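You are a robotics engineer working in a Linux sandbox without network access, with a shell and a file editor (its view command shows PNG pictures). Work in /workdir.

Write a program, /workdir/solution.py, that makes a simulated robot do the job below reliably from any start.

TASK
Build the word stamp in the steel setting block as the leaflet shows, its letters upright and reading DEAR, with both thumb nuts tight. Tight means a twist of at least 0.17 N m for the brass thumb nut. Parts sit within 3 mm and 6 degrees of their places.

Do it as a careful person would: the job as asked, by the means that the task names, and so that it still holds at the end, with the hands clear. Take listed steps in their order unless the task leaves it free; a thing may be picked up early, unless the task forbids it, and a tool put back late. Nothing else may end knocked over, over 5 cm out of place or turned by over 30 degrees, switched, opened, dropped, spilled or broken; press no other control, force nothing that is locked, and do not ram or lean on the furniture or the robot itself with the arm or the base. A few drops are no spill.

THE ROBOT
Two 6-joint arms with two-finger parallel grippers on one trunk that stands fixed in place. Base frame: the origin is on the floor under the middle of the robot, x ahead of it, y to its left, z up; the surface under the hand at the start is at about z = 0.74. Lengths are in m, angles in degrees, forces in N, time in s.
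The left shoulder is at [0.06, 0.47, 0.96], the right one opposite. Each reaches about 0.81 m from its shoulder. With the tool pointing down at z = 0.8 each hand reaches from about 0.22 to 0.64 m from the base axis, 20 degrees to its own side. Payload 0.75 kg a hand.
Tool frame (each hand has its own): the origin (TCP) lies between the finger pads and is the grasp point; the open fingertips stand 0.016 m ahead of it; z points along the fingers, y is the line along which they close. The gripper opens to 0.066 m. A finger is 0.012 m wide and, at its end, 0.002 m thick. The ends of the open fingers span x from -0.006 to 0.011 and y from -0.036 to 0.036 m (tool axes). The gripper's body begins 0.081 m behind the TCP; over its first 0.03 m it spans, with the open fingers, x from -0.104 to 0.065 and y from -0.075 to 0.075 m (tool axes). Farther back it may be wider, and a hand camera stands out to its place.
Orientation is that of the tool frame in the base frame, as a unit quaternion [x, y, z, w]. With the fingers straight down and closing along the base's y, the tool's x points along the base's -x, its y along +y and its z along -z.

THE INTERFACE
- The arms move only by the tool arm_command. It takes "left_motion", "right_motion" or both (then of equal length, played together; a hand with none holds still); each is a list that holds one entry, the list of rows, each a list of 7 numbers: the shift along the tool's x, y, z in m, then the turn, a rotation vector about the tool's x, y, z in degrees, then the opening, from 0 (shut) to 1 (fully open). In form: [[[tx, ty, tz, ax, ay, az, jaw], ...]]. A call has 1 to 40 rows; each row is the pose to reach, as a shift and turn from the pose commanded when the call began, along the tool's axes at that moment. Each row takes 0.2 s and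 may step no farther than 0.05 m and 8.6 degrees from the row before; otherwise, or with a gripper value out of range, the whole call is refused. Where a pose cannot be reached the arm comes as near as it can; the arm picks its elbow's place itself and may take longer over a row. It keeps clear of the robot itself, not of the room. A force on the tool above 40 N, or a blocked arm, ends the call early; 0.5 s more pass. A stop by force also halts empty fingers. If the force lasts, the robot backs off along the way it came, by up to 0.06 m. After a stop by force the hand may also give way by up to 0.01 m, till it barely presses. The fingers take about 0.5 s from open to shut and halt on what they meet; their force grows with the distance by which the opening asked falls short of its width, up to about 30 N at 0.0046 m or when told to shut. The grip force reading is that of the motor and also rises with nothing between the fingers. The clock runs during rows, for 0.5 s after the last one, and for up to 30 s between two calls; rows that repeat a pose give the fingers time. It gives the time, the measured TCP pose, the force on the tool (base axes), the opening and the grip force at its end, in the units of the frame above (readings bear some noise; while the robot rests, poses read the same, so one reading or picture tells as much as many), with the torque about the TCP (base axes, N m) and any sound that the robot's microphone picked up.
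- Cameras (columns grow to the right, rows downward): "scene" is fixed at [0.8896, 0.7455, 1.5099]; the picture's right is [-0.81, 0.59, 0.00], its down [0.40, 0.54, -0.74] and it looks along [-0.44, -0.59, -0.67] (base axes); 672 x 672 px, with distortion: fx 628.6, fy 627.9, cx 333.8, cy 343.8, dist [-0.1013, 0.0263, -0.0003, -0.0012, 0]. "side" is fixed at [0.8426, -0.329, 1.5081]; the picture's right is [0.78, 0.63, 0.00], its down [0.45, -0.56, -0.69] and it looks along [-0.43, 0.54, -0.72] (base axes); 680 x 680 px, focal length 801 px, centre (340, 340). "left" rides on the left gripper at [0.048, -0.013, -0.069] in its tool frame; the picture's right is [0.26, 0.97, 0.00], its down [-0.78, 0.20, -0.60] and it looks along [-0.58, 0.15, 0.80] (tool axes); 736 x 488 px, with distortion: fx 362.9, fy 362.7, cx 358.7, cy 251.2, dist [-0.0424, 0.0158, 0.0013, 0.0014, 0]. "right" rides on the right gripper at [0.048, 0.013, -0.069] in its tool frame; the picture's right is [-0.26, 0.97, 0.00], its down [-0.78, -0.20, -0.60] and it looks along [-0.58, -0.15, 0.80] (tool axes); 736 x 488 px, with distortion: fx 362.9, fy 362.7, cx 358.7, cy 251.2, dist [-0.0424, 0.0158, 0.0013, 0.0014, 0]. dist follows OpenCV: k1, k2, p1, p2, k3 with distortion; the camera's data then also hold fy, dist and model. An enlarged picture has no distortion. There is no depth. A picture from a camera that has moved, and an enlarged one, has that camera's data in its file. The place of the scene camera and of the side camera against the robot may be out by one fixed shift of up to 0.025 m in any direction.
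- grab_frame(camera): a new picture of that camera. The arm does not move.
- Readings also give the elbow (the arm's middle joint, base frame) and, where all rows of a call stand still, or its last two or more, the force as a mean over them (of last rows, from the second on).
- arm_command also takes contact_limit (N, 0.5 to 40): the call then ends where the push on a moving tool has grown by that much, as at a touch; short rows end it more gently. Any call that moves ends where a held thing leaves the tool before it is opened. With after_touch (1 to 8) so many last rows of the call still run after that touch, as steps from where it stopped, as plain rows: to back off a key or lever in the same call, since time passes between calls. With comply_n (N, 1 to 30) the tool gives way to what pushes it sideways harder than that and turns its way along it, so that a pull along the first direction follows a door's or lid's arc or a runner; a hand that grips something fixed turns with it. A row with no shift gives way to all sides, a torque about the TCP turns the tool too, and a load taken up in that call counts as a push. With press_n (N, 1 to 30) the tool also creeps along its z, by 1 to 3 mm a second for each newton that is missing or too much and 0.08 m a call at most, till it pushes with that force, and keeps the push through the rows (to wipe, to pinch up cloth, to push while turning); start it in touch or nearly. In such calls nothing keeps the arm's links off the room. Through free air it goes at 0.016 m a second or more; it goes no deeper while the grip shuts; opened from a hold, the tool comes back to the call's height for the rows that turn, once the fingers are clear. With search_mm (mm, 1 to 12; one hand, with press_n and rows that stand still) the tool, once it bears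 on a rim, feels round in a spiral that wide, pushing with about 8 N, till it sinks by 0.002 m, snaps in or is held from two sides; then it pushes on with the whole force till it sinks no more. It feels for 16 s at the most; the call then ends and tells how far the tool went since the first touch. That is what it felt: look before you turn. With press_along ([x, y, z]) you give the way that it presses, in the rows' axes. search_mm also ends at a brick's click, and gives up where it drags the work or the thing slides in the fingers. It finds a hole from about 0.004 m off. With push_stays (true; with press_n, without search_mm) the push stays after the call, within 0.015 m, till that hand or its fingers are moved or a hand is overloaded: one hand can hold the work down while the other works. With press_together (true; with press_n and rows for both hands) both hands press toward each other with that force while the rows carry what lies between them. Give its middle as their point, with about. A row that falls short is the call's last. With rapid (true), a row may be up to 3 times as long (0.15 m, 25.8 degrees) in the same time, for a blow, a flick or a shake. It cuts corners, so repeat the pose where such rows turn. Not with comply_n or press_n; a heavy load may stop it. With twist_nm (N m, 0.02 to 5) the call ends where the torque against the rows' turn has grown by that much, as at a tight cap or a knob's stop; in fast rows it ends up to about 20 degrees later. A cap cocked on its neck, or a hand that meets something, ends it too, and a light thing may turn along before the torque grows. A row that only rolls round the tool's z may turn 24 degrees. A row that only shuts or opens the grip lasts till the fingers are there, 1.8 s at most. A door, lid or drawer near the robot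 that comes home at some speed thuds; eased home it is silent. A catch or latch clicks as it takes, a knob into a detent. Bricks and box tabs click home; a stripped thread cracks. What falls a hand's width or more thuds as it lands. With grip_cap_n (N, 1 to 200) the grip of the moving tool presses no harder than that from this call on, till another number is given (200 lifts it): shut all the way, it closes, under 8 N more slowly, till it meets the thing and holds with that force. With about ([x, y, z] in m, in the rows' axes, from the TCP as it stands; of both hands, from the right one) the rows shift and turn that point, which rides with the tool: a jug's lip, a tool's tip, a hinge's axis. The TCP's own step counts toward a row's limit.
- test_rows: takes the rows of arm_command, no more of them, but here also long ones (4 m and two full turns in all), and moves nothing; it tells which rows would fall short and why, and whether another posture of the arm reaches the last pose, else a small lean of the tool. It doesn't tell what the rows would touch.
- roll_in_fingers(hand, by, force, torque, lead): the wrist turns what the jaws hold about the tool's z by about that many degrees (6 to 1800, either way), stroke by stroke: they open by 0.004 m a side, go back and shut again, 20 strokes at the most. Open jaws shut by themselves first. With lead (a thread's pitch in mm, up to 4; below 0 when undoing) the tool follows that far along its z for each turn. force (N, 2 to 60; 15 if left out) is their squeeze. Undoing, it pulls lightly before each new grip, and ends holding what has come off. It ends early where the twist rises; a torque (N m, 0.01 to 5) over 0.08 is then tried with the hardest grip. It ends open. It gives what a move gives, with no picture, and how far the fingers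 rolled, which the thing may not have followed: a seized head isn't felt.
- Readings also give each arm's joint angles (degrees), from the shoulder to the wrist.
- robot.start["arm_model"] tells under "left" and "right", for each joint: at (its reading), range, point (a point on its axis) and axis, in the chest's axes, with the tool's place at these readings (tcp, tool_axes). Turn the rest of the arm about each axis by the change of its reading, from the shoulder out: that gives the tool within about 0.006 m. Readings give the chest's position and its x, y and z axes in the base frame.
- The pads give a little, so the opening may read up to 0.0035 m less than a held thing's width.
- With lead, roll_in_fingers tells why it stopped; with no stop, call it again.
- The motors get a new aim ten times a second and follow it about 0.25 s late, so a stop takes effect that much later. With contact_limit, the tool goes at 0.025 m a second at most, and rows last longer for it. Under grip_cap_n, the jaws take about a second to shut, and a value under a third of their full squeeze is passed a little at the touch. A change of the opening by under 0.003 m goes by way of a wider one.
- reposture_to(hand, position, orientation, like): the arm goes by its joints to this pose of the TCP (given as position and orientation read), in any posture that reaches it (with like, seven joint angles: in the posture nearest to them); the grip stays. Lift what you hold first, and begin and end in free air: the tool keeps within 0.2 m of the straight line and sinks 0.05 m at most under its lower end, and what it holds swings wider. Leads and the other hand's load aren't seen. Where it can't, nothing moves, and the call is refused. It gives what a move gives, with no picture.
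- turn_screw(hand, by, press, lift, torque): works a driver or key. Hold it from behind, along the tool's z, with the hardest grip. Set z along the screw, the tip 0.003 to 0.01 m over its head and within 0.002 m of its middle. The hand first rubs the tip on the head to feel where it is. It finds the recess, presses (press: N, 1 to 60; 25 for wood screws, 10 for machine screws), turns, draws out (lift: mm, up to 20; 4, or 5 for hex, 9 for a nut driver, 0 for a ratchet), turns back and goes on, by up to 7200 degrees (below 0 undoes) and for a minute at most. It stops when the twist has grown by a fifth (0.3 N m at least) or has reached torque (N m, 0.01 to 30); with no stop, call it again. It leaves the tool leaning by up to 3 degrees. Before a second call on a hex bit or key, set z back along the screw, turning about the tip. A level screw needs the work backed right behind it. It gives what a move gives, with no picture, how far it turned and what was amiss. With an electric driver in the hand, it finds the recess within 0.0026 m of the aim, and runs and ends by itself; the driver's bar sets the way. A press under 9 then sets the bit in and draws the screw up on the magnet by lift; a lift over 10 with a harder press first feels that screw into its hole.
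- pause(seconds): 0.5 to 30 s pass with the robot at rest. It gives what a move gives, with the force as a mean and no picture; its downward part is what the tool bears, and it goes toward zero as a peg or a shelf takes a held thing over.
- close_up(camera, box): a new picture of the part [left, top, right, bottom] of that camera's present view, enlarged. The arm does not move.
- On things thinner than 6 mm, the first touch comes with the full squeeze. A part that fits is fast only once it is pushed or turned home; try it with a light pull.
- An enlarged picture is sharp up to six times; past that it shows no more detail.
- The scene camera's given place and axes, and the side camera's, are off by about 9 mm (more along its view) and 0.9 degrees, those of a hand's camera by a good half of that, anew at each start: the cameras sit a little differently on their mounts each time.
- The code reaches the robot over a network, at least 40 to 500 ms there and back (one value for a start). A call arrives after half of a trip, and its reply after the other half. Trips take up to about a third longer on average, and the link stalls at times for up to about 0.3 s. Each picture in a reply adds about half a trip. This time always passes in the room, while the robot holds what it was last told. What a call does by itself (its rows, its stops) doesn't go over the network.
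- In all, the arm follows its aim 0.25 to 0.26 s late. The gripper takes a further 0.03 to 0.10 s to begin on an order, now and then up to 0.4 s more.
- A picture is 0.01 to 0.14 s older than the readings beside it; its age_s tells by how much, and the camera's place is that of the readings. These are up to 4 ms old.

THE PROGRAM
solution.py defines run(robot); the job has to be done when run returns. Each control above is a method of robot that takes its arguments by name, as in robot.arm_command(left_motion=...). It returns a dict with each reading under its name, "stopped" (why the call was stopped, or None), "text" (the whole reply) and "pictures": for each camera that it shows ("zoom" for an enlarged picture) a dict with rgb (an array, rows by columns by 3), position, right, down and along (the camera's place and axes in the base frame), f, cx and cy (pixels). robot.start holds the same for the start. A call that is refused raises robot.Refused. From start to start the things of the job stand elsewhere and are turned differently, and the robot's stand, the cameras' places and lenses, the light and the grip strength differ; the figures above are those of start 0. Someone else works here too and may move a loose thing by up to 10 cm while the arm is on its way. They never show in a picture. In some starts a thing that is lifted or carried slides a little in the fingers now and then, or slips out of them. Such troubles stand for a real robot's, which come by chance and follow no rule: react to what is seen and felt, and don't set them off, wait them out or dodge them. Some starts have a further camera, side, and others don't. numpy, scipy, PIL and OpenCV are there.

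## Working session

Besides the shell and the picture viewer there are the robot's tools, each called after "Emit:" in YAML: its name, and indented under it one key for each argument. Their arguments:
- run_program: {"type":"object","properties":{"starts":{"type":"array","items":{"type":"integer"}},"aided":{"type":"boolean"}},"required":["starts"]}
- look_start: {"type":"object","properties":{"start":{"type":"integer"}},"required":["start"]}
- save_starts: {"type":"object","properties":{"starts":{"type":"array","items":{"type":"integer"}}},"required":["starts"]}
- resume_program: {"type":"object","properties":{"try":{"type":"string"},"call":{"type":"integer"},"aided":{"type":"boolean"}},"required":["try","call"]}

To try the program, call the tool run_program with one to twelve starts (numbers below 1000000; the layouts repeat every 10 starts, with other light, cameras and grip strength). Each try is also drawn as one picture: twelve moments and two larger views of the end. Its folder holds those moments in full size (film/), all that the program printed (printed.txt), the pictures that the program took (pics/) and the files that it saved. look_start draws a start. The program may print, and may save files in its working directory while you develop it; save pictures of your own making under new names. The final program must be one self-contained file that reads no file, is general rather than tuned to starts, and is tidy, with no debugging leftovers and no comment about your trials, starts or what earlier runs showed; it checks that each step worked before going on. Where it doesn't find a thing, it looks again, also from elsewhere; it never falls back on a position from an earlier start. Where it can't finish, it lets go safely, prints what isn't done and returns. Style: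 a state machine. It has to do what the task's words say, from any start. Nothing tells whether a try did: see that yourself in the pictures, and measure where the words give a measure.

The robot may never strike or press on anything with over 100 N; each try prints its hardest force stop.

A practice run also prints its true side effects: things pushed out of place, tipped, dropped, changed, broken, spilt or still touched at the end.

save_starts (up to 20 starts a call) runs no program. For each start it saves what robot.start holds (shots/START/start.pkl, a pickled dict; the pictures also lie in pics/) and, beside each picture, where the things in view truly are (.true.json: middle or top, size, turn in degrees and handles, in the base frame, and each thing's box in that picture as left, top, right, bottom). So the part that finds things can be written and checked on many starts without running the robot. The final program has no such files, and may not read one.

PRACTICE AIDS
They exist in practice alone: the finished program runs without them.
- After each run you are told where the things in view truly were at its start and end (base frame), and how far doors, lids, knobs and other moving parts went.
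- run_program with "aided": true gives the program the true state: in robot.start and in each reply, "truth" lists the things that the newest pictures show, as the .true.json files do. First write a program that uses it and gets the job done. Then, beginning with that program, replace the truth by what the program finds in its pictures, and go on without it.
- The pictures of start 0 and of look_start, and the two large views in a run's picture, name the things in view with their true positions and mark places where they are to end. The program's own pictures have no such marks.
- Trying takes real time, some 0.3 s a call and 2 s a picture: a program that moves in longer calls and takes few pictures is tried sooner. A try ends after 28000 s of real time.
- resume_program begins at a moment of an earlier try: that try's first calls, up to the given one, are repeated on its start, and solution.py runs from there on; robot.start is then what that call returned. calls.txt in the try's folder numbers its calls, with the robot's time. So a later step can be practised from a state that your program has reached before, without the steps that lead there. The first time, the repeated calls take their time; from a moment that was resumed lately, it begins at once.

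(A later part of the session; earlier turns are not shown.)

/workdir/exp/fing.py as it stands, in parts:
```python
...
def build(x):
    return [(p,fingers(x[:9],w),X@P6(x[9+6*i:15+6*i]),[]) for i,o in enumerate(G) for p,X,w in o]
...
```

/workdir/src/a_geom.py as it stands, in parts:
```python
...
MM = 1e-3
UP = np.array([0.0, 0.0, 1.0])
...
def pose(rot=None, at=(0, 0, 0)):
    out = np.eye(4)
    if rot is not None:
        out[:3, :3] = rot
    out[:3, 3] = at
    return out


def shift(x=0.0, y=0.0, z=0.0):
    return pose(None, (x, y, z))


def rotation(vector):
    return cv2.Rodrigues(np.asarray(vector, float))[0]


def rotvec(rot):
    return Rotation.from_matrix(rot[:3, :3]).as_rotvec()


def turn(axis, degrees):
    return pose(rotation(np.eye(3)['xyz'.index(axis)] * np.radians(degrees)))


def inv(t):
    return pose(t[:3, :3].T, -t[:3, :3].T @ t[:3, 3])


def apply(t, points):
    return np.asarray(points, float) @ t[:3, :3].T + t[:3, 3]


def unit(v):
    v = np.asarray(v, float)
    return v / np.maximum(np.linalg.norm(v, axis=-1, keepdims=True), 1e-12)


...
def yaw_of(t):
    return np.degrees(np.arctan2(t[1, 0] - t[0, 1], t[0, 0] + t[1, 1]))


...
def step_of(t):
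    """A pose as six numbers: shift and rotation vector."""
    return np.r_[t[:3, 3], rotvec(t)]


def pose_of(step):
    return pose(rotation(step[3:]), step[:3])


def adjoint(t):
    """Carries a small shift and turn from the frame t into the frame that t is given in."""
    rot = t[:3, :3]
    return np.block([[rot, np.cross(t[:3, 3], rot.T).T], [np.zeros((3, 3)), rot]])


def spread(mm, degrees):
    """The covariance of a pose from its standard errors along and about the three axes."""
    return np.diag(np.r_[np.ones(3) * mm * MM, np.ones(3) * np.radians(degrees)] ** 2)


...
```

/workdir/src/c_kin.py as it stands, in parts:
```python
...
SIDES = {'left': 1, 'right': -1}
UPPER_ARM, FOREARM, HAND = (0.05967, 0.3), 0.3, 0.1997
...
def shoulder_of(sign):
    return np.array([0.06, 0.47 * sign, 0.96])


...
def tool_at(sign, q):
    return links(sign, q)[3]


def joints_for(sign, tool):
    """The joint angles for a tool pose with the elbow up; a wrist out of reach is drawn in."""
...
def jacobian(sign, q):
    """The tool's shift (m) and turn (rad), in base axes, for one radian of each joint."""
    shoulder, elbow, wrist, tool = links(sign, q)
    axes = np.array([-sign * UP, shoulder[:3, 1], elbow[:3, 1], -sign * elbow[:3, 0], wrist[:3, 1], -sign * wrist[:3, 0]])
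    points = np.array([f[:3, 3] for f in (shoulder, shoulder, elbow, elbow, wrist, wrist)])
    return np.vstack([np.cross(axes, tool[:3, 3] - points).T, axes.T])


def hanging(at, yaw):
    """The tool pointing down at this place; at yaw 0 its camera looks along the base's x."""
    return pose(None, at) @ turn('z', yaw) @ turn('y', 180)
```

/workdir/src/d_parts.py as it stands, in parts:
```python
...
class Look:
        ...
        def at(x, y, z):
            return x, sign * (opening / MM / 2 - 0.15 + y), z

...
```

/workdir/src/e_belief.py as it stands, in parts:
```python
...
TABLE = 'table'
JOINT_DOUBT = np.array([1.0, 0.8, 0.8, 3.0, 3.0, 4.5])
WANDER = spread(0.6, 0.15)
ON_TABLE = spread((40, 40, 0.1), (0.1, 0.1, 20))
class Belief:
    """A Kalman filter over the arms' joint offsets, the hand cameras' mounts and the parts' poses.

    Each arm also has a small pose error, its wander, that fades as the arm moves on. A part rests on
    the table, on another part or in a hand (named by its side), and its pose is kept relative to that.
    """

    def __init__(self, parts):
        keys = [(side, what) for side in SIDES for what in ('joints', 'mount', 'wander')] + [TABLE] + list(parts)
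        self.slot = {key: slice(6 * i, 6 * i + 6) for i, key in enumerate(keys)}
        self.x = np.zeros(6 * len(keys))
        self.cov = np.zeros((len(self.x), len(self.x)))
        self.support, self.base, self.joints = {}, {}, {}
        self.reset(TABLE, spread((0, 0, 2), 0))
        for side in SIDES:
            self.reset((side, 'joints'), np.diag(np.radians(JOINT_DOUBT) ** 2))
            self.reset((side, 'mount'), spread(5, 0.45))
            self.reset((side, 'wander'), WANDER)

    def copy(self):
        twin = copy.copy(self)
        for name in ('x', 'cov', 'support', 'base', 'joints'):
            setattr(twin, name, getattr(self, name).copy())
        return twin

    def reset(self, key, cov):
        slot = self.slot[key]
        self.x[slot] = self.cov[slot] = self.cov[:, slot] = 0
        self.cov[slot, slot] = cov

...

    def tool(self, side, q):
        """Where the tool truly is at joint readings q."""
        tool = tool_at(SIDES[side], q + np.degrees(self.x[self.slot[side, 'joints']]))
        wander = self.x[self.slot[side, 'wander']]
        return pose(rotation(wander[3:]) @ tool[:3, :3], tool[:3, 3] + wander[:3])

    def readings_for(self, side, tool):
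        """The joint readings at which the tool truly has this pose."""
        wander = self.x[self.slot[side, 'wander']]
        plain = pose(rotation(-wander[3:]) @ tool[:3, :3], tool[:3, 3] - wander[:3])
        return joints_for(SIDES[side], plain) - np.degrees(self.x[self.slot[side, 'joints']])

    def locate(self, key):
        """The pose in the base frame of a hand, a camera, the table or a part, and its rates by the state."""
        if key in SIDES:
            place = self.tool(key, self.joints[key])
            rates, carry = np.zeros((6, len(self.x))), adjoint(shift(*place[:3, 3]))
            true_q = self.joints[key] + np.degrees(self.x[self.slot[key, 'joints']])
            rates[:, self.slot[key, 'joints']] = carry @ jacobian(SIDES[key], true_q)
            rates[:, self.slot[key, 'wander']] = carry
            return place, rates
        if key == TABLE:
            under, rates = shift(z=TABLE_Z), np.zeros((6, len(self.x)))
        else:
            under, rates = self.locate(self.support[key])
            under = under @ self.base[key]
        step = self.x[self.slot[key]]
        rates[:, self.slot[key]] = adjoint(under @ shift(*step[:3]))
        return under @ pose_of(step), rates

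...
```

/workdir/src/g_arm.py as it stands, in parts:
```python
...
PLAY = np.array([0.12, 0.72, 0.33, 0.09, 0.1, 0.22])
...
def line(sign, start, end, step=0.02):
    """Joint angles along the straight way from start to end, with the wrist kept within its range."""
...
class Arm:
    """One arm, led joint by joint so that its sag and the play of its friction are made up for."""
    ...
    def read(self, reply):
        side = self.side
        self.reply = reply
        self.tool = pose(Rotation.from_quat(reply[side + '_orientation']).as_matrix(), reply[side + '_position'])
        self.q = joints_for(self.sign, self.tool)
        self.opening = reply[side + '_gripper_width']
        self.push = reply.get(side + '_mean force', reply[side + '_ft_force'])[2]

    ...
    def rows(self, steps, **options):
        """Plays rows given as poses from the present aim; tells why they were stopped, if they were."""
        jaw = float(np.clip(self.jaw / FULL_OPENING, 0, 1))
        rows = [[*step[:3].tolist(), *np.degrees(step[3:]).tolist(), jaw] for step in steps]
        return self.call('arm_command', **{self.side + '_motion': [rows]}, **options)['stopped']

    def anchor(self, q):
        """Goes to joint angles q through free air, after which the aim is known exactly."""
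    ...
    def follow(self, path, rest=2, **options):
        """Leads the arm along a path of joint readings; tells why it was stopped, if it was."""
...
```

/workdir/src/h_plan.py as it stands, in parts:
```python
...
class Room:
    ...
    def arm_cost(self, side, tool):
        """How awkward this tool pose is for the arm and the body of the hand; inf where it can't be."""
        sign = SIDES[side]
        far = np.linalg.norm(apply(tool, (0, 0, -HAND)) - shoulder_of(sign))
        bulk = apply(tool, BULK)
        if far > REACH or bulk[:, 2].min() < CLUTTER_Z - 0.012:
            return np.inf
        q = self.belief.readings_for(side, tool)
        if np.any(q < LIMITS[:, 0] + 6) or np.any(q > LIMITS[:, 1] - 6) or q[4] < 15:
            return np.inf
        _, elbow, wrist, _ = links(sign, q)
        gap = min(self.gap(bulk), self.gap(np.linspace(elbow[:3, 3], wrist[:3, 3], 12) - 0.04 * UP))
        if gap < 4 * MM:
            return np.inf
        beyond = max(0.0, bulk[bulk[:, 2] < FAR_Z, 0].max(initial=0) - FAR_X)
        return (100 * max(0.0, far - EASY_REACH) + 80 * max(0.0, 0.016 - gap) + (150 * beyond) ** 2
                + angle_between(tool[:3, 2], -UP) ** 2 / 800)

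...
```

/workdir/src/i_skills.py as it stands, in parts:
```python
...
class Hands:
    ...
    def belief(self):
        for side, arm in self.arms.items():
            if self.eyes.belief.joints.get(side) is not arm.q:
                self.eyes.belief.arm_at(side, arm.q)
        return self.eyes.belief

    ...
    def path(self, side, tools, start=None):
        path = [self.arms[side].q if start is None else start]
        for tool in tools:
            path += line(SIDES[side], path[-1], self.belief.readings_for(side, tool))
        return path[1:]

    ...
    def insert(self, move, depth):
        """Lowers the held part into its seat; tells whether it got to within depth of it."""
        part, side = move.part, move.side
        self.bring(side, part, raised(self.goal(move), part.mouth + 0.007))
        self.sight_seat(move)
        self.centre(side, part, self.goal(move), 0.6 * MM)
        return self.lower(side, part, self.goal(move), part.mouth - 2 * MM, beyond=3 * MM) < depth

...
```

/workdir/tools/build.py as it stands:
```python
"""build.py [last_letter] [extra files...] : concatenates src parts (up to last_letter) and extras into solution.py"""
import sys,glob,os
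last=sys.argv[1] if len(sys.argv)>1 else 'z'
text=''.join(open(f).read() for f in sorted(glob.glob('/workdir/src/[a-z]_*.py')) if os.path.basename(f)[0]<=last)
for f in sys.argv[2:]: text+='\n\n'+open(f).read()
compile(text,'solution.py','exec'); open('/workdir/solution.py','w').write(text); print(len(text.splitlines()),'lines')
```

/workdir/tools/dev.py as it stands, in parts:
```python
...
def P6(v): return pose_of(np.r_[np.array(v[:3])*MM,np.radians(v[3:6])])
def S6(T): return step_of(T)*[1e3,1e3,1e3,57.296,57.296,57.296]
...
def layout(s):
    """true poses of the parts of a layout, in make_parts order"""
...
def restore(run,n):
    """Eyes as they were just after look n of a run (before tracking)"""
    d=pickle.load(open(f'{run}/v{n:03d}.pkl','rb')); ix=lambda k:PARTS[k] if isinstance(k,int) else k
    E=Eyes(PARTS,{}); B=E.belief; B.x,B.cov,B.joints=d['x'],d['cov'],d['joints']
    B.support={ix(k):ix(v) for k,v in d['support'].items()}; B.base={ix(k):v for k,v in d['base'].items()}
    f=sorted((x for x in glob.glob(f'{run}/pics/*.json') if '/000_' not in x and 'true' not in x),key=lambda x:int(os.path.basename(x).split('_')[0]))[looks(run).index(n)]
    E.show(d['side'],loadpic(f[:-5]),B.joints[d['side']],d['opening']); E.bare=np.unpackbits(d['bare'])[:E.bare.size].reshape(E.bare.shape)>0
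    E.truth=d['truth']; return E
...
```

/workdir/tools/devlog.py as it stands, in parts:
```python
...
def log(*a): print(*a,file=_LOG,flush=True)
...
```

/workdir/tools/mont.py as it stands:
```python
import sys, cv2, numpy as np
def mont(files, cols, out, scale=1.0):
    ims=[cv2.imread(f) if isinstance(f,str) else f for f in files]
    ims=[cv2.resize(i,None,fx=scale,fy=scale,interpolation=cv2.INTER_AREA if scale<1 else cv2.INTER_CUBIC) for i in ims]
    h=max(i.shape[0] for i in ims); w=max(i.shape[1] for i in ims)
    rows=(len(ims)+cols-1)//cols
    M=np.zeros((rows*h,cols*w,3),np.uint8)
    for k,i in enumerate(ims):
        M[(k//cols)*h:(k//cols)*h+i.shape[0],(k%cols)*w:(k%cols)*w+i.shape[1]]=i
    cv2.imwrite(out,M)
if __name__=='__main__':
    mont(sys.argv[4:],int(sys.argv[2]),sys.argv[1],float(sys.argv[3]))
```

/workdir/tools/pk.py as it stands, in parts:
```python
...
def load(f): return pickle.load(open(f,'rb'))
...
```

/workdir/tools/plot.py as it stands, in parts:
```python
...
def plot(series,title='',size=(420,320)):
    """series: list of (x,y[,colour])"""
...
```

```bash
cd /workdir && cat > exp/c1c.py <<'EOF'
exec(open('/workdir/tools/dev.py').read())
from scipy.optimize import least_squares
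def fk(q,j,b,u,t):
    q=q+j
    sh=shift(*b[:3]*MM)@pose(None,shoulder_of(1))@P6([0,0,0,b[3],b[4],0])@turn('z',-q[0])@turn('y',q[1])
    el=sh@P6(u)@shift(UPPER_ARM[0],0,UPPER_ARM[1])@turn('y',q[2]-90)
    wr=el@shift(FOREARM+t[0]*MM,t[1]*MM,t[2]*MM)@turn('x',-q[3])@turn('y',q[4])
    return wr@shift(HAND,t[3]*MM,t[4]*MM)@turn('x',-q[5])@turn('y',90)
M0=dict(j=[1]*6,m=[1]*6,b=[0]*6,u=[0]*6,t=[0]*6)
for run in sorted(glob.glob('runs/016_*')):
    out,nominal,gauged=pickle.load(open(run+'/cams.pkl','rb')); print(run,'gauged',S6(inv(nominal)@gauged))
    for name,ex in (('none',{}),('base xyz',dict(b=[1,1,1,0,0,0])),('base tilt',dict(b=[0,0,0,1,1,0])),('base',dict(b=[1,1,1,1,1,0])),('upper roll',dict(u=[0,0,0,0,0,1])),('lengths',dict(u=[0,0,1,0,0,0],t=[1,0,0,0,0,0])),('all',dict(b=[1,1,1,1,1,0],u=[1,1,1,1,0,1],t=[1,1,1,1,1,0]))):
        mask=np.concatenate([{**M0,**ex}[k] for k in 'jmbut'])>0
        def res(y,raw=False):
            x=np.zeros(30); x[mask]=y; j,m,b,u,t=x.reshape(5,6); r=[]
            for (q,T,cov,_) in out:
                M=fk(q,j,b,u,t)@nominal@P6(m); d=step_of(inv(T)@M)
                r.append(S6(inv(T@inv(nominal))@M@inv(nominal)) if raw else np.linalg.solve(np.linalg.cholesky(cov+spread(.15,.04)),d))
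            return np.array(r) if raw else np.r_[np.concatenate(r),y*.02]
        f=least_squares(res,np.zeros(mask.sum()),loss='soft_l1',f_scale=2)
        print('  %-10s chi %.2f'%(name,np.sqrt((f.fun**2).mean())),f.x[:6],f.x[6:12],f.x[12:] if name!='all' else '')
EOF
python exp/c1c.py
```

```text
runs/016_start48 gauged [-1.51  1.64 -2.59 -0.33  0.11 -0.35]
  none       chi 1.35 [ 0.63 -0.   -0.24 -1.5  -0.26  0.56] [-0.69  1.9  -3.65 -0.08 -0.15 -0.08] []
  base xyz   chi 1.22 [ 0.56 -0.36  0.23 -1.49 -0.35  0.45] [-0.43  2.3  -4.07 -0.07 -0.14 -0.12] [ 0.9  -1.74 -1.25]
  base tilt  chi 1.19 [ 0.64  0.01 -0.26 -1.69 -0.26  0.58] [-0.71  2.01 -3.86 -0.08 -0.11 -0.13] [-0.15  0.2 ]
  base       chi 1.05 [ 0.56 -0.6   0.22 -1.67 -0.36  0.46] [-0.45  2.14 -3.88 -0.08 -0.12 -0.17] [ 0.82 -1.84 -0.58  0.06  0.38]
  upper roll chi 1.35 [ 0.58  0.01 -0.24 -1.52 -0.26  0.61] [-0.63  1.91 -3.69 -0.08 -0.18 -0.05] [-0.06]
  lengths    chi 1.19 [ 0.62 -0.26  0.13 -1.48 -0.35  0.54] [-0.53  1.93 -3.37 -0.06 -0.16 -0.1 ] [0.44 1.36]
  all        chi 0.98 [ 0.67 -0.33  0.28 -1.67 -0.5   0.51] [-0.48  1.93 -3.41 -0.07 -0.14 -0.12] 
runs/016_start49 gauged [ 2.98  0.6  -8.61 -0.46  0.33  0.09]
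  none       chi 2.10 [-1.1   0.6  -1.05  0.89  2.92 -2.83] [ 2.42  1.04 -8.29 -0.32 -0.18  0.88] []
  base xyz   chi 1.36 [-0.3   0.22 -0.3   1.03  2.59 -2.49] [ 2.1   1.36 -9.   -0.32 -0.05  0.55] [ 7.03  3.13 -0.19]
  base tilt  chi 1.96 [-1.12  0.95 -1.03  1.14  2.92 -2.97] [ 2.33  1.08 -8.21 -0.29 -0.15  0.85] [-0.02 -0.5 ]
  base       chi 1.14 [-0.33 -0.04 -0.23  1.25  2.65 -2.47] [ 2.16  1.44 -8.94 -0.31 -0.12  0.65] [ 7.09  2.79 -0.98  0.32 -0.15]
  upper roll chi 1.97 [-0.67  0.55 -1.04  1.11  2.95 -2.89] [ 2.23  1.03 -7.93 -0.29 -0.16  0.95] [0.54]
  lengths    chi 1.96 [-1.1   0.32 -0.63  0.9   2.81 -2.92] [ 2.5   1.02 -7.95 -0.3  -0.14  0.81] [0.71 1.43]
  all        chi 1.06 [-0.37  0.14 -0.1   1.27  2.48 -2.54] [ 2.08  1.41 -8.85 -0.3  -0.11  0.67] 
runs/016_start59 gauged [-0.01  0.26 -4.86  0.28 -0.53 -0.09]
  none       chi 2.23 [-0.88  0.9  -1.49  1.07  2.99 -2.64] [ 1.5   1.57 -3.92  0.52 -1.2   0.78] []
  base xyz   chi 1.33 [-0.26  0.25 -0.27  1.23  2.5  -2.42] [ 1.59  1.73 -4.23  0.5  -1.13  0.51] [7.33 0.94 0.24]
  base tilt  chi 2.08 [-0.91  1.83 -1.43  1.37  2.93 -2.66] [ 1.54  1.79 -3.97  0.56 -1.25  0.89] [-0.4  -0.93]
  base       chi 1.10 [-0.29  0.3  -0.26  1.44  2.55 -2.43] [ 1.56  2.   -4.4   0.52 -1.16  0.58] [ 7.14  0.75 -0.65  0.14 -0.33]
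  upper roll chi 2.15 [-0.47  0.86 -1.47  1.26  3.   -2.58] [ 1.4   1.62 -3.64  0.56 -1.25  0.92] [0.5]
  lengths    chi 1.94 [-0.9   0.51 -0.87  1.1   2.82 -2.72] [ 1.74  1.18 -2.87  0.52 -1.2   0.74] [1.84 1.76]
  all        chi 1.06 [-0.22  0.19 -0.13  1.47  2.49 -2.42] [ 1.55  1.93 -4.34  0.52 -1.15  0.57] 
runs/016_start69 gauged [-2.9   0.32 -8.55 -0.5   0.53  0.06]
  none       chi 2.39 [-1.08  0.97 -1.63  0.99  2.95 -1.24] [-1.04 -0.52 -9.   -0.62 -0.42  2.29] []
  base xyz   chi 1.29 [-0.29  0.22 -0.36  1.17  2.47 -0.84] [-1.16 -0.43 -9.25 -0.62 -0.33  2.04] [ 8.48  1.8  -0.17]
  base tilt  chi 2.20 [-1.12  2.17 -1.58  1.29  2.87 -1.38] [-0.97 -0.26 -9.26 -0.58 -0.41  2.3 ] [-0.6  -1.08]
  base       chi 1.07 [-0.3   0.53 -0.36  1.39  2.51 -0.77] [-1.05 -0.06 -9.67 -0.6  -0.42  2.17] [ 8.35  1.76 -1.25 -0.04 -0.48]
  upper roll chi 2.31 [-0.7   0.94 -1.62  1.18  2.96 -1.26] [-1.12 -0.49 -8.76 -0.59 -0.44  2.37] [0.47]
  lengths    chi 2.09 [-1.09  0.55 -0.96  1.02  2.75 -1.12] [-0.64 -0.93 -7.91 -0.6  -0.53  2.41] [1.92 1.86]
  all        chi 1.03 [-0.45  0.55 -0.38  1.42  2.57 -0.98] [-1.18 -0.11 -9.52 -0.6  -0.33  2.03] 
```

```bash
cd /workdir
python - <<'EOF'
p='/workdir/src/e_belief.py'; s=open(p).read()
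s=s.replace("JOINT_DOUBT = np.array([1.0, 0.8, 0.8, 3.0, 3.0, 4.5])\nWANDER = spread(0.6, 0.15)","JOINT_DOUBT = np.array([0.7, 0.6, 0.6, 3.0, 3.0, 4.5])\nSTAND_DOUBT = spread((5, 5, 3), (0.35, 0.35, 0))\nWANDER = spread(0.5, 0.12)")
s=s.replace("""keys = [(side, what) for side in SIDES for what in ('joints', 'mount', 'wander')] + [TABLE] + list(parts)""","""keys = list(itertools.product(SIDES, ('stand', 'joints', 'mount', 'wander'))) + [TABLE] + list(parts)""")
s=s.replace("""            self.reset((side, 'joints'), np.diag""","""            self.reset((side, 'stand'), STAND_DOUBT)
            self.reset((side, 'joints'), np.diag""")
s=s.replace("over the arms' joint offsets,","over the arms' stands and joint offsets,")
a=s.index('    def tool(self'); b=s.index("        if key == TABLE:")
s=s[:a]+'''    def stand(self, side):
        shoulder = shift(*shoulder_of(SIDES[side]))
        return shoulder @ pose_of(self.x[self.slot[side, 'stand']]) @ inv(shoulder)

    def tool(self, side, q):
        """Where the tool truly is at joint readings q."""
        tool = self.stand(side) @ tool_at(SIDES[side], q + np.degrees(self.x[self.slot[side, 'joints']]))
        wander = self.x[self.slot[side, 'wander']]
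        return pose(rotation(wander[3:]) @ tool[:3, :3], tool[:3, 3] + wander[:3])

    def true_joints(self, side, tool):
        wander = self.x[self.slot[side, 'wander']]
        plain = pose(rotation(-wander[3:]) @ tool[:3, :3], tool[:3, 3] - wander[:3])
        return joints_for(SIDES[side], inv(self.stand(side)) @ plain)

    def readings_for(self, side, tool):
        """The joint readings at which the tool truly has this pose."""
        return self.true_joints(side, tool) - np.degrees(self.x[self.slot[side, 'joints']])

    def locate(self, key):
        """The pose in the base frame of a hand, a camera, the table or a part, and its rates by the state."""
        if key in SIDES:
            place = self.tool(key, self.joints[key])
            rates, carry = np.zeros((6, len(self.x))), adjoint(shift(*place[:3, 3]))
            true_q = self.joints[key] + np.degrees(self.x[self.slot[key, 'joints']])
            rates[:, self.slot[key, 'stand']] = adjoint(shift(*shoulder_of(SIDES[key])))
            rates[:, self.slot[key, 'joints']] = carry @ jacobian(SIDES[key], true_q)
            rates[:, self.slot[key, 'wander']] = carry
            return place, rates
'''+s[b:]
s=s.replace('''    def true_joints(self, side, tool):
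        wander = self.x[self.slot[side, 'wander']]
        plain = pose(rotation(-wander[3:]) @ tool[:3, :3], tool[:3, 3] - wander[:3])
        return joints_for(SIDES[side], inv(self.stand(side)) @ plain)

    def readings_for(self, side, tool):
        """The joint readings at which the tool truly has this pose."""
        return self.true_joints(side, tool) - np.degrees(self.x[self.slot[side, 'joints']])
''','''    def readings_for(self, side, tool):
        """The joint readings at which the tool truly has this pose."""
        wander = self.x[self.slot[side, 'wander']]
        plain = inv(self.stand(side)) @ pose(rotation(-wander[3:]) @ tool[:3, :3], tool[:3, 3] - wander[:3])
        return joints_for(SIDES[side], plain) - np.degrees(self.x[self.slot[side, 'joints']])
''')
open(p,'w').write(s)
p='/workdir/src/h_plan.py'; s=open(p).read()
s=s.replace("far = np.linalg.norm(apply(tool, (0, 0, -HAND)) - shoulder_of(sign))","far = np.linalg.norm(apply(tool, (0, 0, -HAND)) - apply(self.belief.stand(side), shoulder_of(sign)))")
open(p,'w').write(s)
EOF
cat > exp/m6.py <<'EOF'
import pickle
def run(robot):
    A={s:Arm(robot,s) for s in SIDES}; L,R=A['left'],A['right']; log=[]
    R.anchor(joints_for(-1,hanging((.28,-.34,1.07),15)))
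    L.anchor(joints_for(1,hanging((.33,.12,1.07),0)))
    L.anchor(joints_for(1,hanging((.44,.12,.90),80)))
    L.anchor(joints_for(1,hanging((.455,.12,.82),80)))
    for j,step in ((0,.04),(1,-.12),(2,.08),(3,.1),(4,.1),(5,.15)):
        for d in [1]*14+[-1]*28+[1]*14:
            dq=np.zeros(6); dq[j]=d*step*(-1 if j==1 else 1)*(-1 if j==1 else 1)
            T=tool_at(1,L.aim); L.aim=L.aim+dq; L.rows([step_of(inv(T)@tool_at(1,L.aim))]*3)
            r=L.reply; w=np.r_[r['left_mean force'],r['left_wrist_torque']]
            log.append((j,L.aim.copy(),L.q.copy(),-jacobian(1,L.q).T@w,r['left_joint angles']))
    pickle.dump(log,open('log.pkl','wb'))
EOF
python tools/build.py g exp/m6.py; cat tools/plot.py
```

```text
1042 lines
import numpy as np, cv2
def plot(series,title='',size=(420,320)):
    """series: list of (x,y[,colour])"""
    W,H=size; im=np.full((H,W,3),255,np.uint8); X=np.concatenate([s[0] for s in series]); Y=np.concatenate([s[1] for s in series])
    x0,x1,y0,y1=X.min(),X.max()+1e-9,Y.min(),Y.max()+1e-9; cols=[(200,0,0),(0,0,220),(0,150,0),(0,130,200),(150,0,150),(80,80,80)]
    for i,s in enumerate(series):
        P=np.c_[40+(np.array(s[0])-x0)/(x1-x0)*(W-50),H-20-(np.array(s[1])-y0)/(y1-y0)*(H-40)].astype(np.int32)
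        cv2.polylines(im,[P],False,cols[i%6],1,cv2.LINE_AA)
        for p in P: cv2.circle(im,tuple(map(int,p)),2,cols[i%6],-1)
    f=lambda t,p:cv2.putText(im,t,p,0,.42,(0,0,0),1,cv2.LINE_AA)
    f(title,(60,12)); f('%.2f'%y1,(0,24)); f('%.2f'%y0,(0,H-20)); f('%.2f'%x0,(36,H-4)); f('%.2f'%x1,(W-50,H-4)); return im
```

Emit:
run_program:
  starts: [49]

```text
start 49: the program ran to its end; ended at 455 s after 340 calls; force stops 0; side effects: none; picture: runs/017_start49/film.png
truly, at the start (base frame, m): steel setting block middle [0.455, 0.17, 0.748], turned -90.0 degrees; letter frame middle [0.369, 0.102, 0.765], turned -89.0 degrees; letter block middle [0.516, 0.213, 0.756], turned -138.0 degrees; letter block middle [0.376, 0.332, 0.756], turned 151.0 degrees; letter block middle [0.418, 0.019, 0.756], turned -170.0 degrees; letter block middle [0.492, 0.293, 0.756], turned 28.0 degrees; red stamp handle middle [0.307, 0.214, 0.768], turned -98.0 degrees; brass thumb nut middle [0.383, -0.03, 0.747], turned 19.0 degrees; brass thumb nut middle [0.489, 0.012, 0.747], turned -103.0 degrees; white end cap middle [0.315, -0.115, 0.75], turned 90.0 degrees; teal cipher disc middle [0.39, -0.105, 0.746], turned 12.0 degrees; yellow cipher disc middle [0.47, -0.105, 0.746], turned 137.0 degrees; red cipher disc middle [0.39, -0.185, 0.746], turned -176.0 degrees; steel knurled nut middle [0.312, -0.19, 0.747], turned 90.0 degrees; purple cipher disc middle [0.47, -0.185, 0.746], turned -82.0 degrees; pencil middle [0.621, 0.06, 0.827], turned 91.0 degrees
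truly, at the end (base frame, m): steel setting block middle [0.455, 0.17, 0.748], turned -90.0 degrees; letter frame middle [0.369, 0.102, 0.765], turned -89.0 degrees; letter block middle [0.516, 0.213, 0.756], turned -138.0 degrees; letter block middle [0.376, 0.332, 0.756], turned 151.0 degrees; letter block middle [0.418, 0.019, 0.756], turned -170.0 degrees; letter block middle [0.492, 0.293, 0.756], turned 28.0 degrees; red stamp handle middle [0.307, 0.214, 0.768], turned -98.0 degrees; brass thumb nut middle [0.383, -0.03, 0.747], turned 19.0 degrees; brass thumb nut middle [0.489, 0.012, 0.747], turned -103.0 degrees; tape spool middle [0.617, 0.161, 0.784], turned 160.0 degrees; tape roll middle [0.621, 0.16, 0.783], turned 160.0 degrees; colored pencil middle [0.621, 0.077, 0.827], turned 89.0 degrees; tape dispenser middle [0.618, 0.161, 0.768], turned 160.0 degrees; colored pencil middle [0.621, 0.069, 0.826], turned 90.0 degrees; pencil middle [0.621, 0.06, 0.827], turned 91.0 degrees; eraser middle [0.637, 0.113, 0.749], turned 146.0 degrees
```

```bash
cd /workdir && cat > exp/m6a.py <<'EOF'
import pickle,sys,numpy as np
sys.path.insert(0,'tools'); from plot import plot; from mont import mont
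L=pickle.load(open('runs/017_start49/log.pkl','rb')); ims=[]; ims2=[]
for j in range(6):
    A=np.array([l[1] for l in L if l[0]==j]); Q=np.array([l[2] for l in L if l[0]==j]); T=np.array([l[3] for l in L if l[0]==j]); n=np.arange(len(A))
    ims.append(plot([(n,Q[:,k]-Q[0,k]) for k in range(6)]+[(n,A[:,j]-A[0,j])],'j%d: q (b,r,g,o,m,k) + aim'%j,(520,300)))
    ims2.append(plot([(A[:,j]-Q[:,j],T[:,j])],'j%d torque vs aim-q'%j,(520,200)))
mont(ims[:3]+ims2[:3]+ims[3:]+ims2[3:],3,'view/a.png')
EOF
python exp/m6a.py
```

```text
(no output)
```

View /workdir/view/a.png

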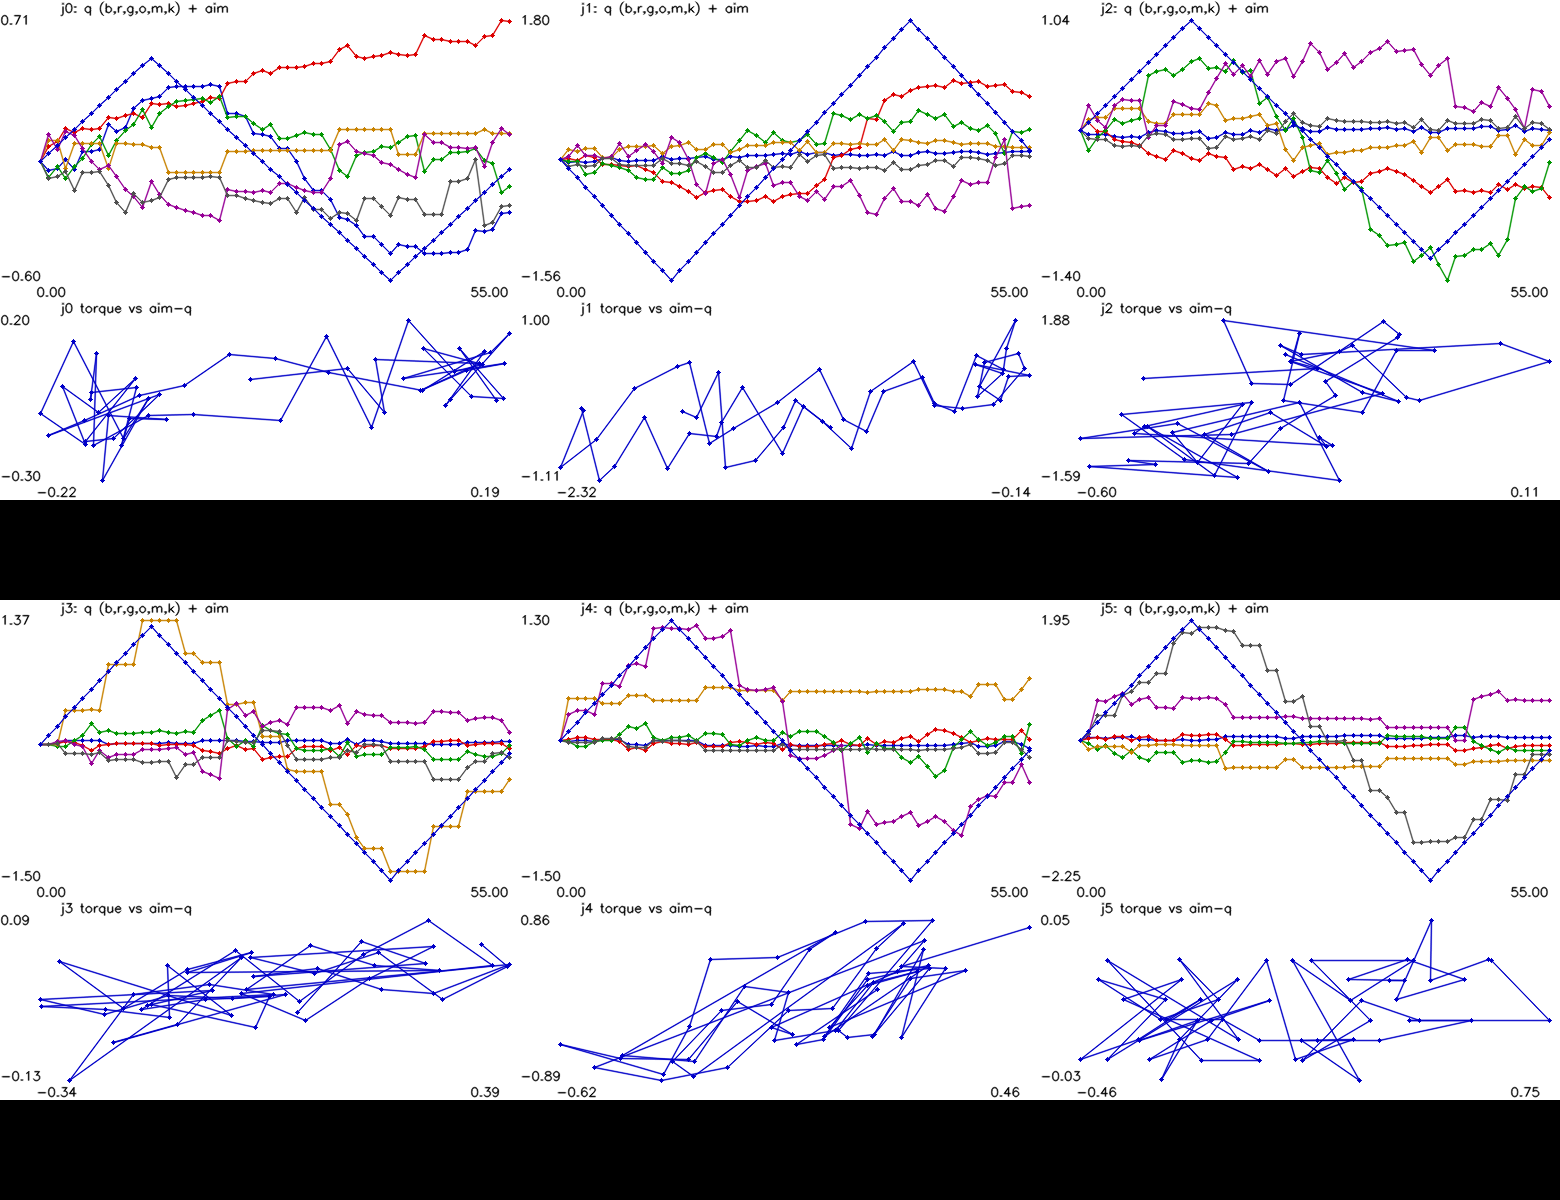

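```bash
cd /workdir
cat > exp/m7.py <<'EOF'
import pickle
def run(robot):
    A={s:Arm(robot,s) for s in SIDES}; L,R=A['left'],A['right']; log=[]
    R.anchor(joints_for(-1,hanging((.28,-.34,1.07),15)))
    L.anchor(joints_for(1,hanging((.33,.12,1.07),0)))
    L.anchor(joints_for(1,hanging((.40,.10,.93),0)))
    def play(*aims):
        T=inv(tool_at(1,L.aim)); L.aim=aims[-1]; L.rows([step_of(T@tool_at(1,a)) for a in aims+aims[-1:]])
    rng=np.random.default_rng(0); e=np.eye(6)
    for k in range(10):
        G=hanging((rng.uniform(.42,.47),rng.uniform(.07,.16),.81),rng.choice([-90,80]))
        for c in (0.8,-0.8,1.3):
            L.follow(line(1,L.q,joints_for(1,hanging((.38+rng.uniform(-.03,.03),.1+rng.uniform(-.08,.08),.87),yaw_of(G@turn('y',180))))))
            L.follow(line(1,L.q,joints_for(1,shift(z=.03)@G))+[joints_for(1,shift(z=.005)@G)],rest=3); E=[]
            out=unit((G[:3,3]-shoulder_of(1))*[1,1,0]); side=np.cross(UP,out); bias=0
            for i in range(5):
                J=jacobian(1,L.q); use=[0,1,4,5]; dq=np.zeros(6)
                dq[use]=np.degrees(np.linalg.solve(J[[0,1,2,5]][:,use],np.r_[(G-L.tool)[:3,3],rotvec(G@inv(L.tool))[2]]))
                miss=-J[:3,[0,4]]@np.radians(dq[[0,4]])*1e3; E.append([miss@out,miss@side,(L.tool-G)[2,3]*1e3])
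                if i==4 or np.linalg.norm(miss[:2])<.35: break
                aim=L.aim.copy(); want=L.q+dq; kick=np.zeros(6)
                if i==0: aim[[2,3]]=(L.q+L.sag)[[2,3]]
                if abs(dq[0])>.025: aim[0]=want[0]+L.sag[0]+np.sign(dq[0])*PLAY[0]
                if abs(dq[4])>.07: aim[4]=want[4]+L.sag[4]+bias; kick[4]=c
                play(aim+kick,aim+kick,aim)
                if kick[4]: bias+=.6*(want[4]-L.q[4])
            P=[(L.tool-G)[:3,3]*1e3]
            for i in range(8):
                play(L.aim+e[1]*.3); P.append((L.tool-G)[:3,3]*1e3)
                if P[-1][2]<-1: break
            P=np.array(P)[::-1]; at=np.array([np.interp(0,P[:,2],P[:,k]) for k in range(3)])
            log.append((c,np.array(E),[at@out,at@side],P[::-1,2],bias))
    pickle.dump(log,open('log.pkl','wb'))
EOF
python tools/build.py g exp/m7.py
cat > exp/m7a.py <<'EOF'
import pickle,glob,numpy as np,sys
np.set_printoptions(precision=2,suppress=True,linewidth=170)
log=sum((pickle.load(open(f,'rb')) for f in glob.glob(sys.argv[1]+'*/log.pkl')),[])
for c in sorted({l[0] for l in log}):
    L=[l for l in log if l[0]==c]; rms=lambda a:np.sqrt((np.array(a)**2).mean(0))
    print(c,'iters',np.mean([len(l[1]) for l in L]),'first',rms([l[1][0] for l in L]),'last',rms([l[1][-1] for l in L]),'at mouth rms',rms([l[2] for l in L]),'mean',np.mean([l[2] for l in L],0),'max',np.abs([l[2] for l in L]).max(0))
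    for l in L[:4]: print('   rad',l[1][:,0],'sid',l[1][:,1],'z',l[3],'->',np.array(l[2]))
EOF
```

```text
1061 lines
```

Emit:
run_program:
  starts: [49,34]

```text
start 49: the program ran to its end; ended at 428 s after 244 calls; force stops 0; side effects: none; picture: runs/018_start49/film.png
truly, at the start (base frame, m): steel setting block middle [0.455, 0.17, 0.748], turned -90.0 degrees; letter frame middle [0.369, 0.102, 0.765], turned -89.0 degrees; letter block middle [0.516, 0.213, 0.756], turned -138.0 degrees; letter block middle [0.376, 0.332, 0.756], turned 151.0 degrees; letter block middle [0.418, 0.019, 0.756], turned -170.0 degrees; letter block middle [0.492, 0.293, 0.756], turned 28.0 degrees; red stamp handle middle [0.307, 0.214, 0.768], turned -98.0 degrees; brass thumb nut middle [0.383, -0.03, 0.747], turned 19.0 degrees; brass thumb nut middle [0.489, 0.012, 0.747], turned -103.0 degrees; white end cap middle [0.315, -0.115, 0.75], turned 90.0 degrees; teal cipher disc middle [0.39, -0.105, 0.746], turned 12.0 degrees; yellow cipher disc middle [0.47, -0.105, 0.746], turned 137.0 degrees; red cipher disc middle [0.39, -0.185, 0.746], turned -176.0 degrees; steel knurled nut middle [0.312, -0.19, 0.747], turned 90.0 degrees; purple cipher disc middle [0.47, -0.185, 0.746], turned -82.0 degrees; pencil middle [0.621, 0.06, 0.827], turned 91.0 degrees
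truly, at the end (base frame, m): steel setting block middle [0.455, 0.17, 0.748], turned -90.0 degrees; letter frame middle [0.369, 0.102, 0.765], turned -89.0 degrees; letter block middle [0.516, 0.213, 0.756], turned -138.0 degrees; letter block middle [0.376, 0.332, 0.756], turned 151.0 degrees; letter block middle [0.418, 0.019, 0.756], turned -170.0 degrees; letter block middle [0.492, 0.293, 0.756], turned 28.0 degrees; red stamp handle middle [0.307, 0.214, 0.768], turned -98.0 degrees; brass thumb nut middle [0.383, -0.03, 0.747], turned 19.0 degrees; brass thumb nut middle [0.489, 0.012, 0.747], turned -103.0 degrees; tape spool middle [0.617, 0.161, 0.784], turned 160.0 degrees; tape roll middle [0.621, 0.16, 0.783], turned 160.0 degrees; tape dispenser middle [0.618, 0.161, 0.768], turned 160.0 degrees; colored pencil middle [0.621, 0.077, 0.827], turned 89.0 degrees; colored pencil middle [0.621, 0.069, 0.826], turned 90.0 degrees; eraser middle [0.637, 0.113, 0.749], turned 146.0 degrees; pencil middle [0.621, 0.06, 0.827], turned 91.0 degrees

start 34: the program ran to its end; ended at 477 s after 260 calls; force stops 0; side effects: none; picture: runs/018_start34/film.png
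truly, at the start (base frame, m): steel setting block middle [0.497, 0.081, 0.748], turned -88.0 degrees; letter frame middle [0.393, 0.024, 0.765], turned -94.0 degrees; letter block middle [0.516, -0.073, 0.756], turned 40.0 degrees; letter block middle [0.369, 0.183, 0.756], turned 25.0 degrees; letter block middle [0.292, 0.137, 0.756], turned -59.0 degrees; letter block middle [0.374, 0.137, 0.756], turned 114.0 degrees; red stamp handle middle [0.312, 0.034, 0.768], turned 63.0 degrees; brass thumb nut middle [0.327, -0.171, 0.747], turned 82.0 degrees; brass thumb nut middle [0.459, -0.1, 0.747], turned 84.0 degrees; used-up tape core middle [0.545, 0.22, 0.749], turned 90.0 degrees; white end cap middle [0.315, -0.215, 0.75], turned 90.0 degrees; teal cipher disc middle [0.39, -0.205, 0.746], turned 12.0 degrees; ink pad lid middle [0.571, 0.31, 0.743], turned to 178.0 degrees (shut 0.0, open 178.0); tape spool middle [0.617, 0.061, 0.784], turned 160.0 degrees; tape roll middle [0.621, 0.06, 0.783], turned 160.0 degrees; steel knurled nut middle [0.312, -0.29, 0.747], turned 90.0 degrees
truly, at the end (base frame, m): steel setting block middle [0.497, 0.081, 0.748], turned -88.0 degrees; letter frame middle [0.392, 0.025, 0.765], turned -93.0 degrees; letter block middle [0.516, -0.073, 0.756], turned 40.0 degrees; letter block middle [0.369, 0.183, 0.756], turned 25.0 degrees; letter block middle [0.292, 0.137, 0.756], turned -59.0 degrees; letter block middle [0.374, 0.137, 0.756], turned 114.0 degrees; red stamp handle middle [0.312, 0.034, 0.768], turned 63.0 degrees; brass thumb nut middle [0.327, -0.171, 0.747], turned 82.0 degrees; brass thumb nut middle [0.459, -0.1, 0.747], turned 84.0 degrees; used-up tape core middle [0.545, 0.22, 0.749], turned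 90.0 degrees; black pen middle [0.632, 0.146, 0.745], turned 22.0 degrees; tape spool middle [0.617, 0.061, 0.784], turned 160.0 degrees; tape roll middle [0.621, 0.06, 0.783], turned 160.0 degrees; tape dispenser middle [0.618, 0.061, 0.768], turned 160.0 degrees; ink pad lid middle [0.571, 0.31, 0.743], turned to 178.0 degrees (shut 0.0, open 178.0); pen cap middle [0.654, 0.091, 0.745], turned 22.0 degrees
truly, parts that move: ink pad lid turns from 0 (shut) to 178 (open) degrees: 178 at the start, 178 to 178 on the way, 178 at the end
```

```bash
cd /workdir && python exp/m7a.py runs/018
```

```text
-0.8 iters 4.4 first [2.02 1.2  5.73] last [0.65 0.58 3.43] at mouth rms [0.51 0.59] mean [-0.13 -0.34] max [1.11 1.68]
   rad [-1.83  0.09 -0.16 -0.09  0.01] sid [ 0.83 -0.68 -0.67 -0.61 -0.54] z [ 3.7  1.9  1.3 -2.9] -> [ 0.03 -0.59]
   rad [-2.44  0.14  0.2   0.28  1.75] sid [ 1.33 -1.08 -0.8  -0.74 -0.31] z [ 2.2  0.5 -2.6] -> [ 0.85 -0.34]
   rad [-1.75  0.92 -1.15 -0.21 -0.16] sid [ 2.02 -1.97 -1.72 -1.81 -1.74] z [ 2.8  2.6  0.9 -5.7] -> [ 0.38 -1.68]
   rad [-0.69 -0.91  1.23  1.32 -0.89] sid [ 0.79 -1.57 -1.18 -0.9  -0.31] z [ 5.1  3.6  3.2  0.  -5.1] -> [-0.52 -0.24]
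0.8 iters 4.4 first [2.1  1.21 6.32] last [0.82 0.49 4.1 ] at mouth rms [0.95 0.48] mean [ 0.76 -0.16] max [2.17 1.07]
   rad [-1.72 -1.43 -1.12 -0.41  0.47] sid [ 0.34 -0.   -0.08 -0.3  -0.18] z [ 1.2  0.4 -4.3] -> [ 0.8  -0.24]
   rad [-2.77 -0.16] sid [0.46 0.09] z [ 2.8  0.5 -2.5] -> [ 0.69 -0.14]
   rad [-0.35 -0.97  0.59 -1.43 -0.89] sid [ 2.82 -1.03 -1.27 -1.09 -0.96] z [ 4.8  4.7  0.7 -2.4] -> [ 1.08 -1.07]
   rad [-2.91 -0.55 -0.38 -0.21 -0.1 ] sid [ 1.47 -2.39 -1.91 -1.15 -1.09] z [ 2.1  2.  -1.3] -> [ 0.47 -0.99]
1.3 iters 4.45 first [2.11 1.36 5.7 ] last [0.59 0.58 3.21] at mouth rms [1.48 0.65] mean [ 1.35 -0.32] max [2.51 1.41]
   rad [-1.75 -1.39  0.13] sid [-0.93 -0.01  0.1 ] z [ 3.   2.4 -1.6] -> [ 0.69 -0.01]
   rad [-1.01 -0.65 -2.52 -0.33  0.81] sid [ 0.35  0.23 -0.21 -0.18 -0.51] z [ 2.4  2.4  0.7 -5.2] -> [ 2.51 -0.79]
   rad [-1.36 -1.06 -0.96  1.03 -1.11] sid [ 2.5  -1.94 -1.87 -1.48 -1.51] z [ 4.   3.8  2.3 -0.3 -2.6] -> [ 0.6  -1.41]
   rad [-2.14 -1.79 -0.72 -0.35 -0.13] sid [ 0.    0.18 -0.18 -0.29 -0.17] z [ 2.4  2.  -0.2 -4.1] -> [ 2.26 -0.05]
```

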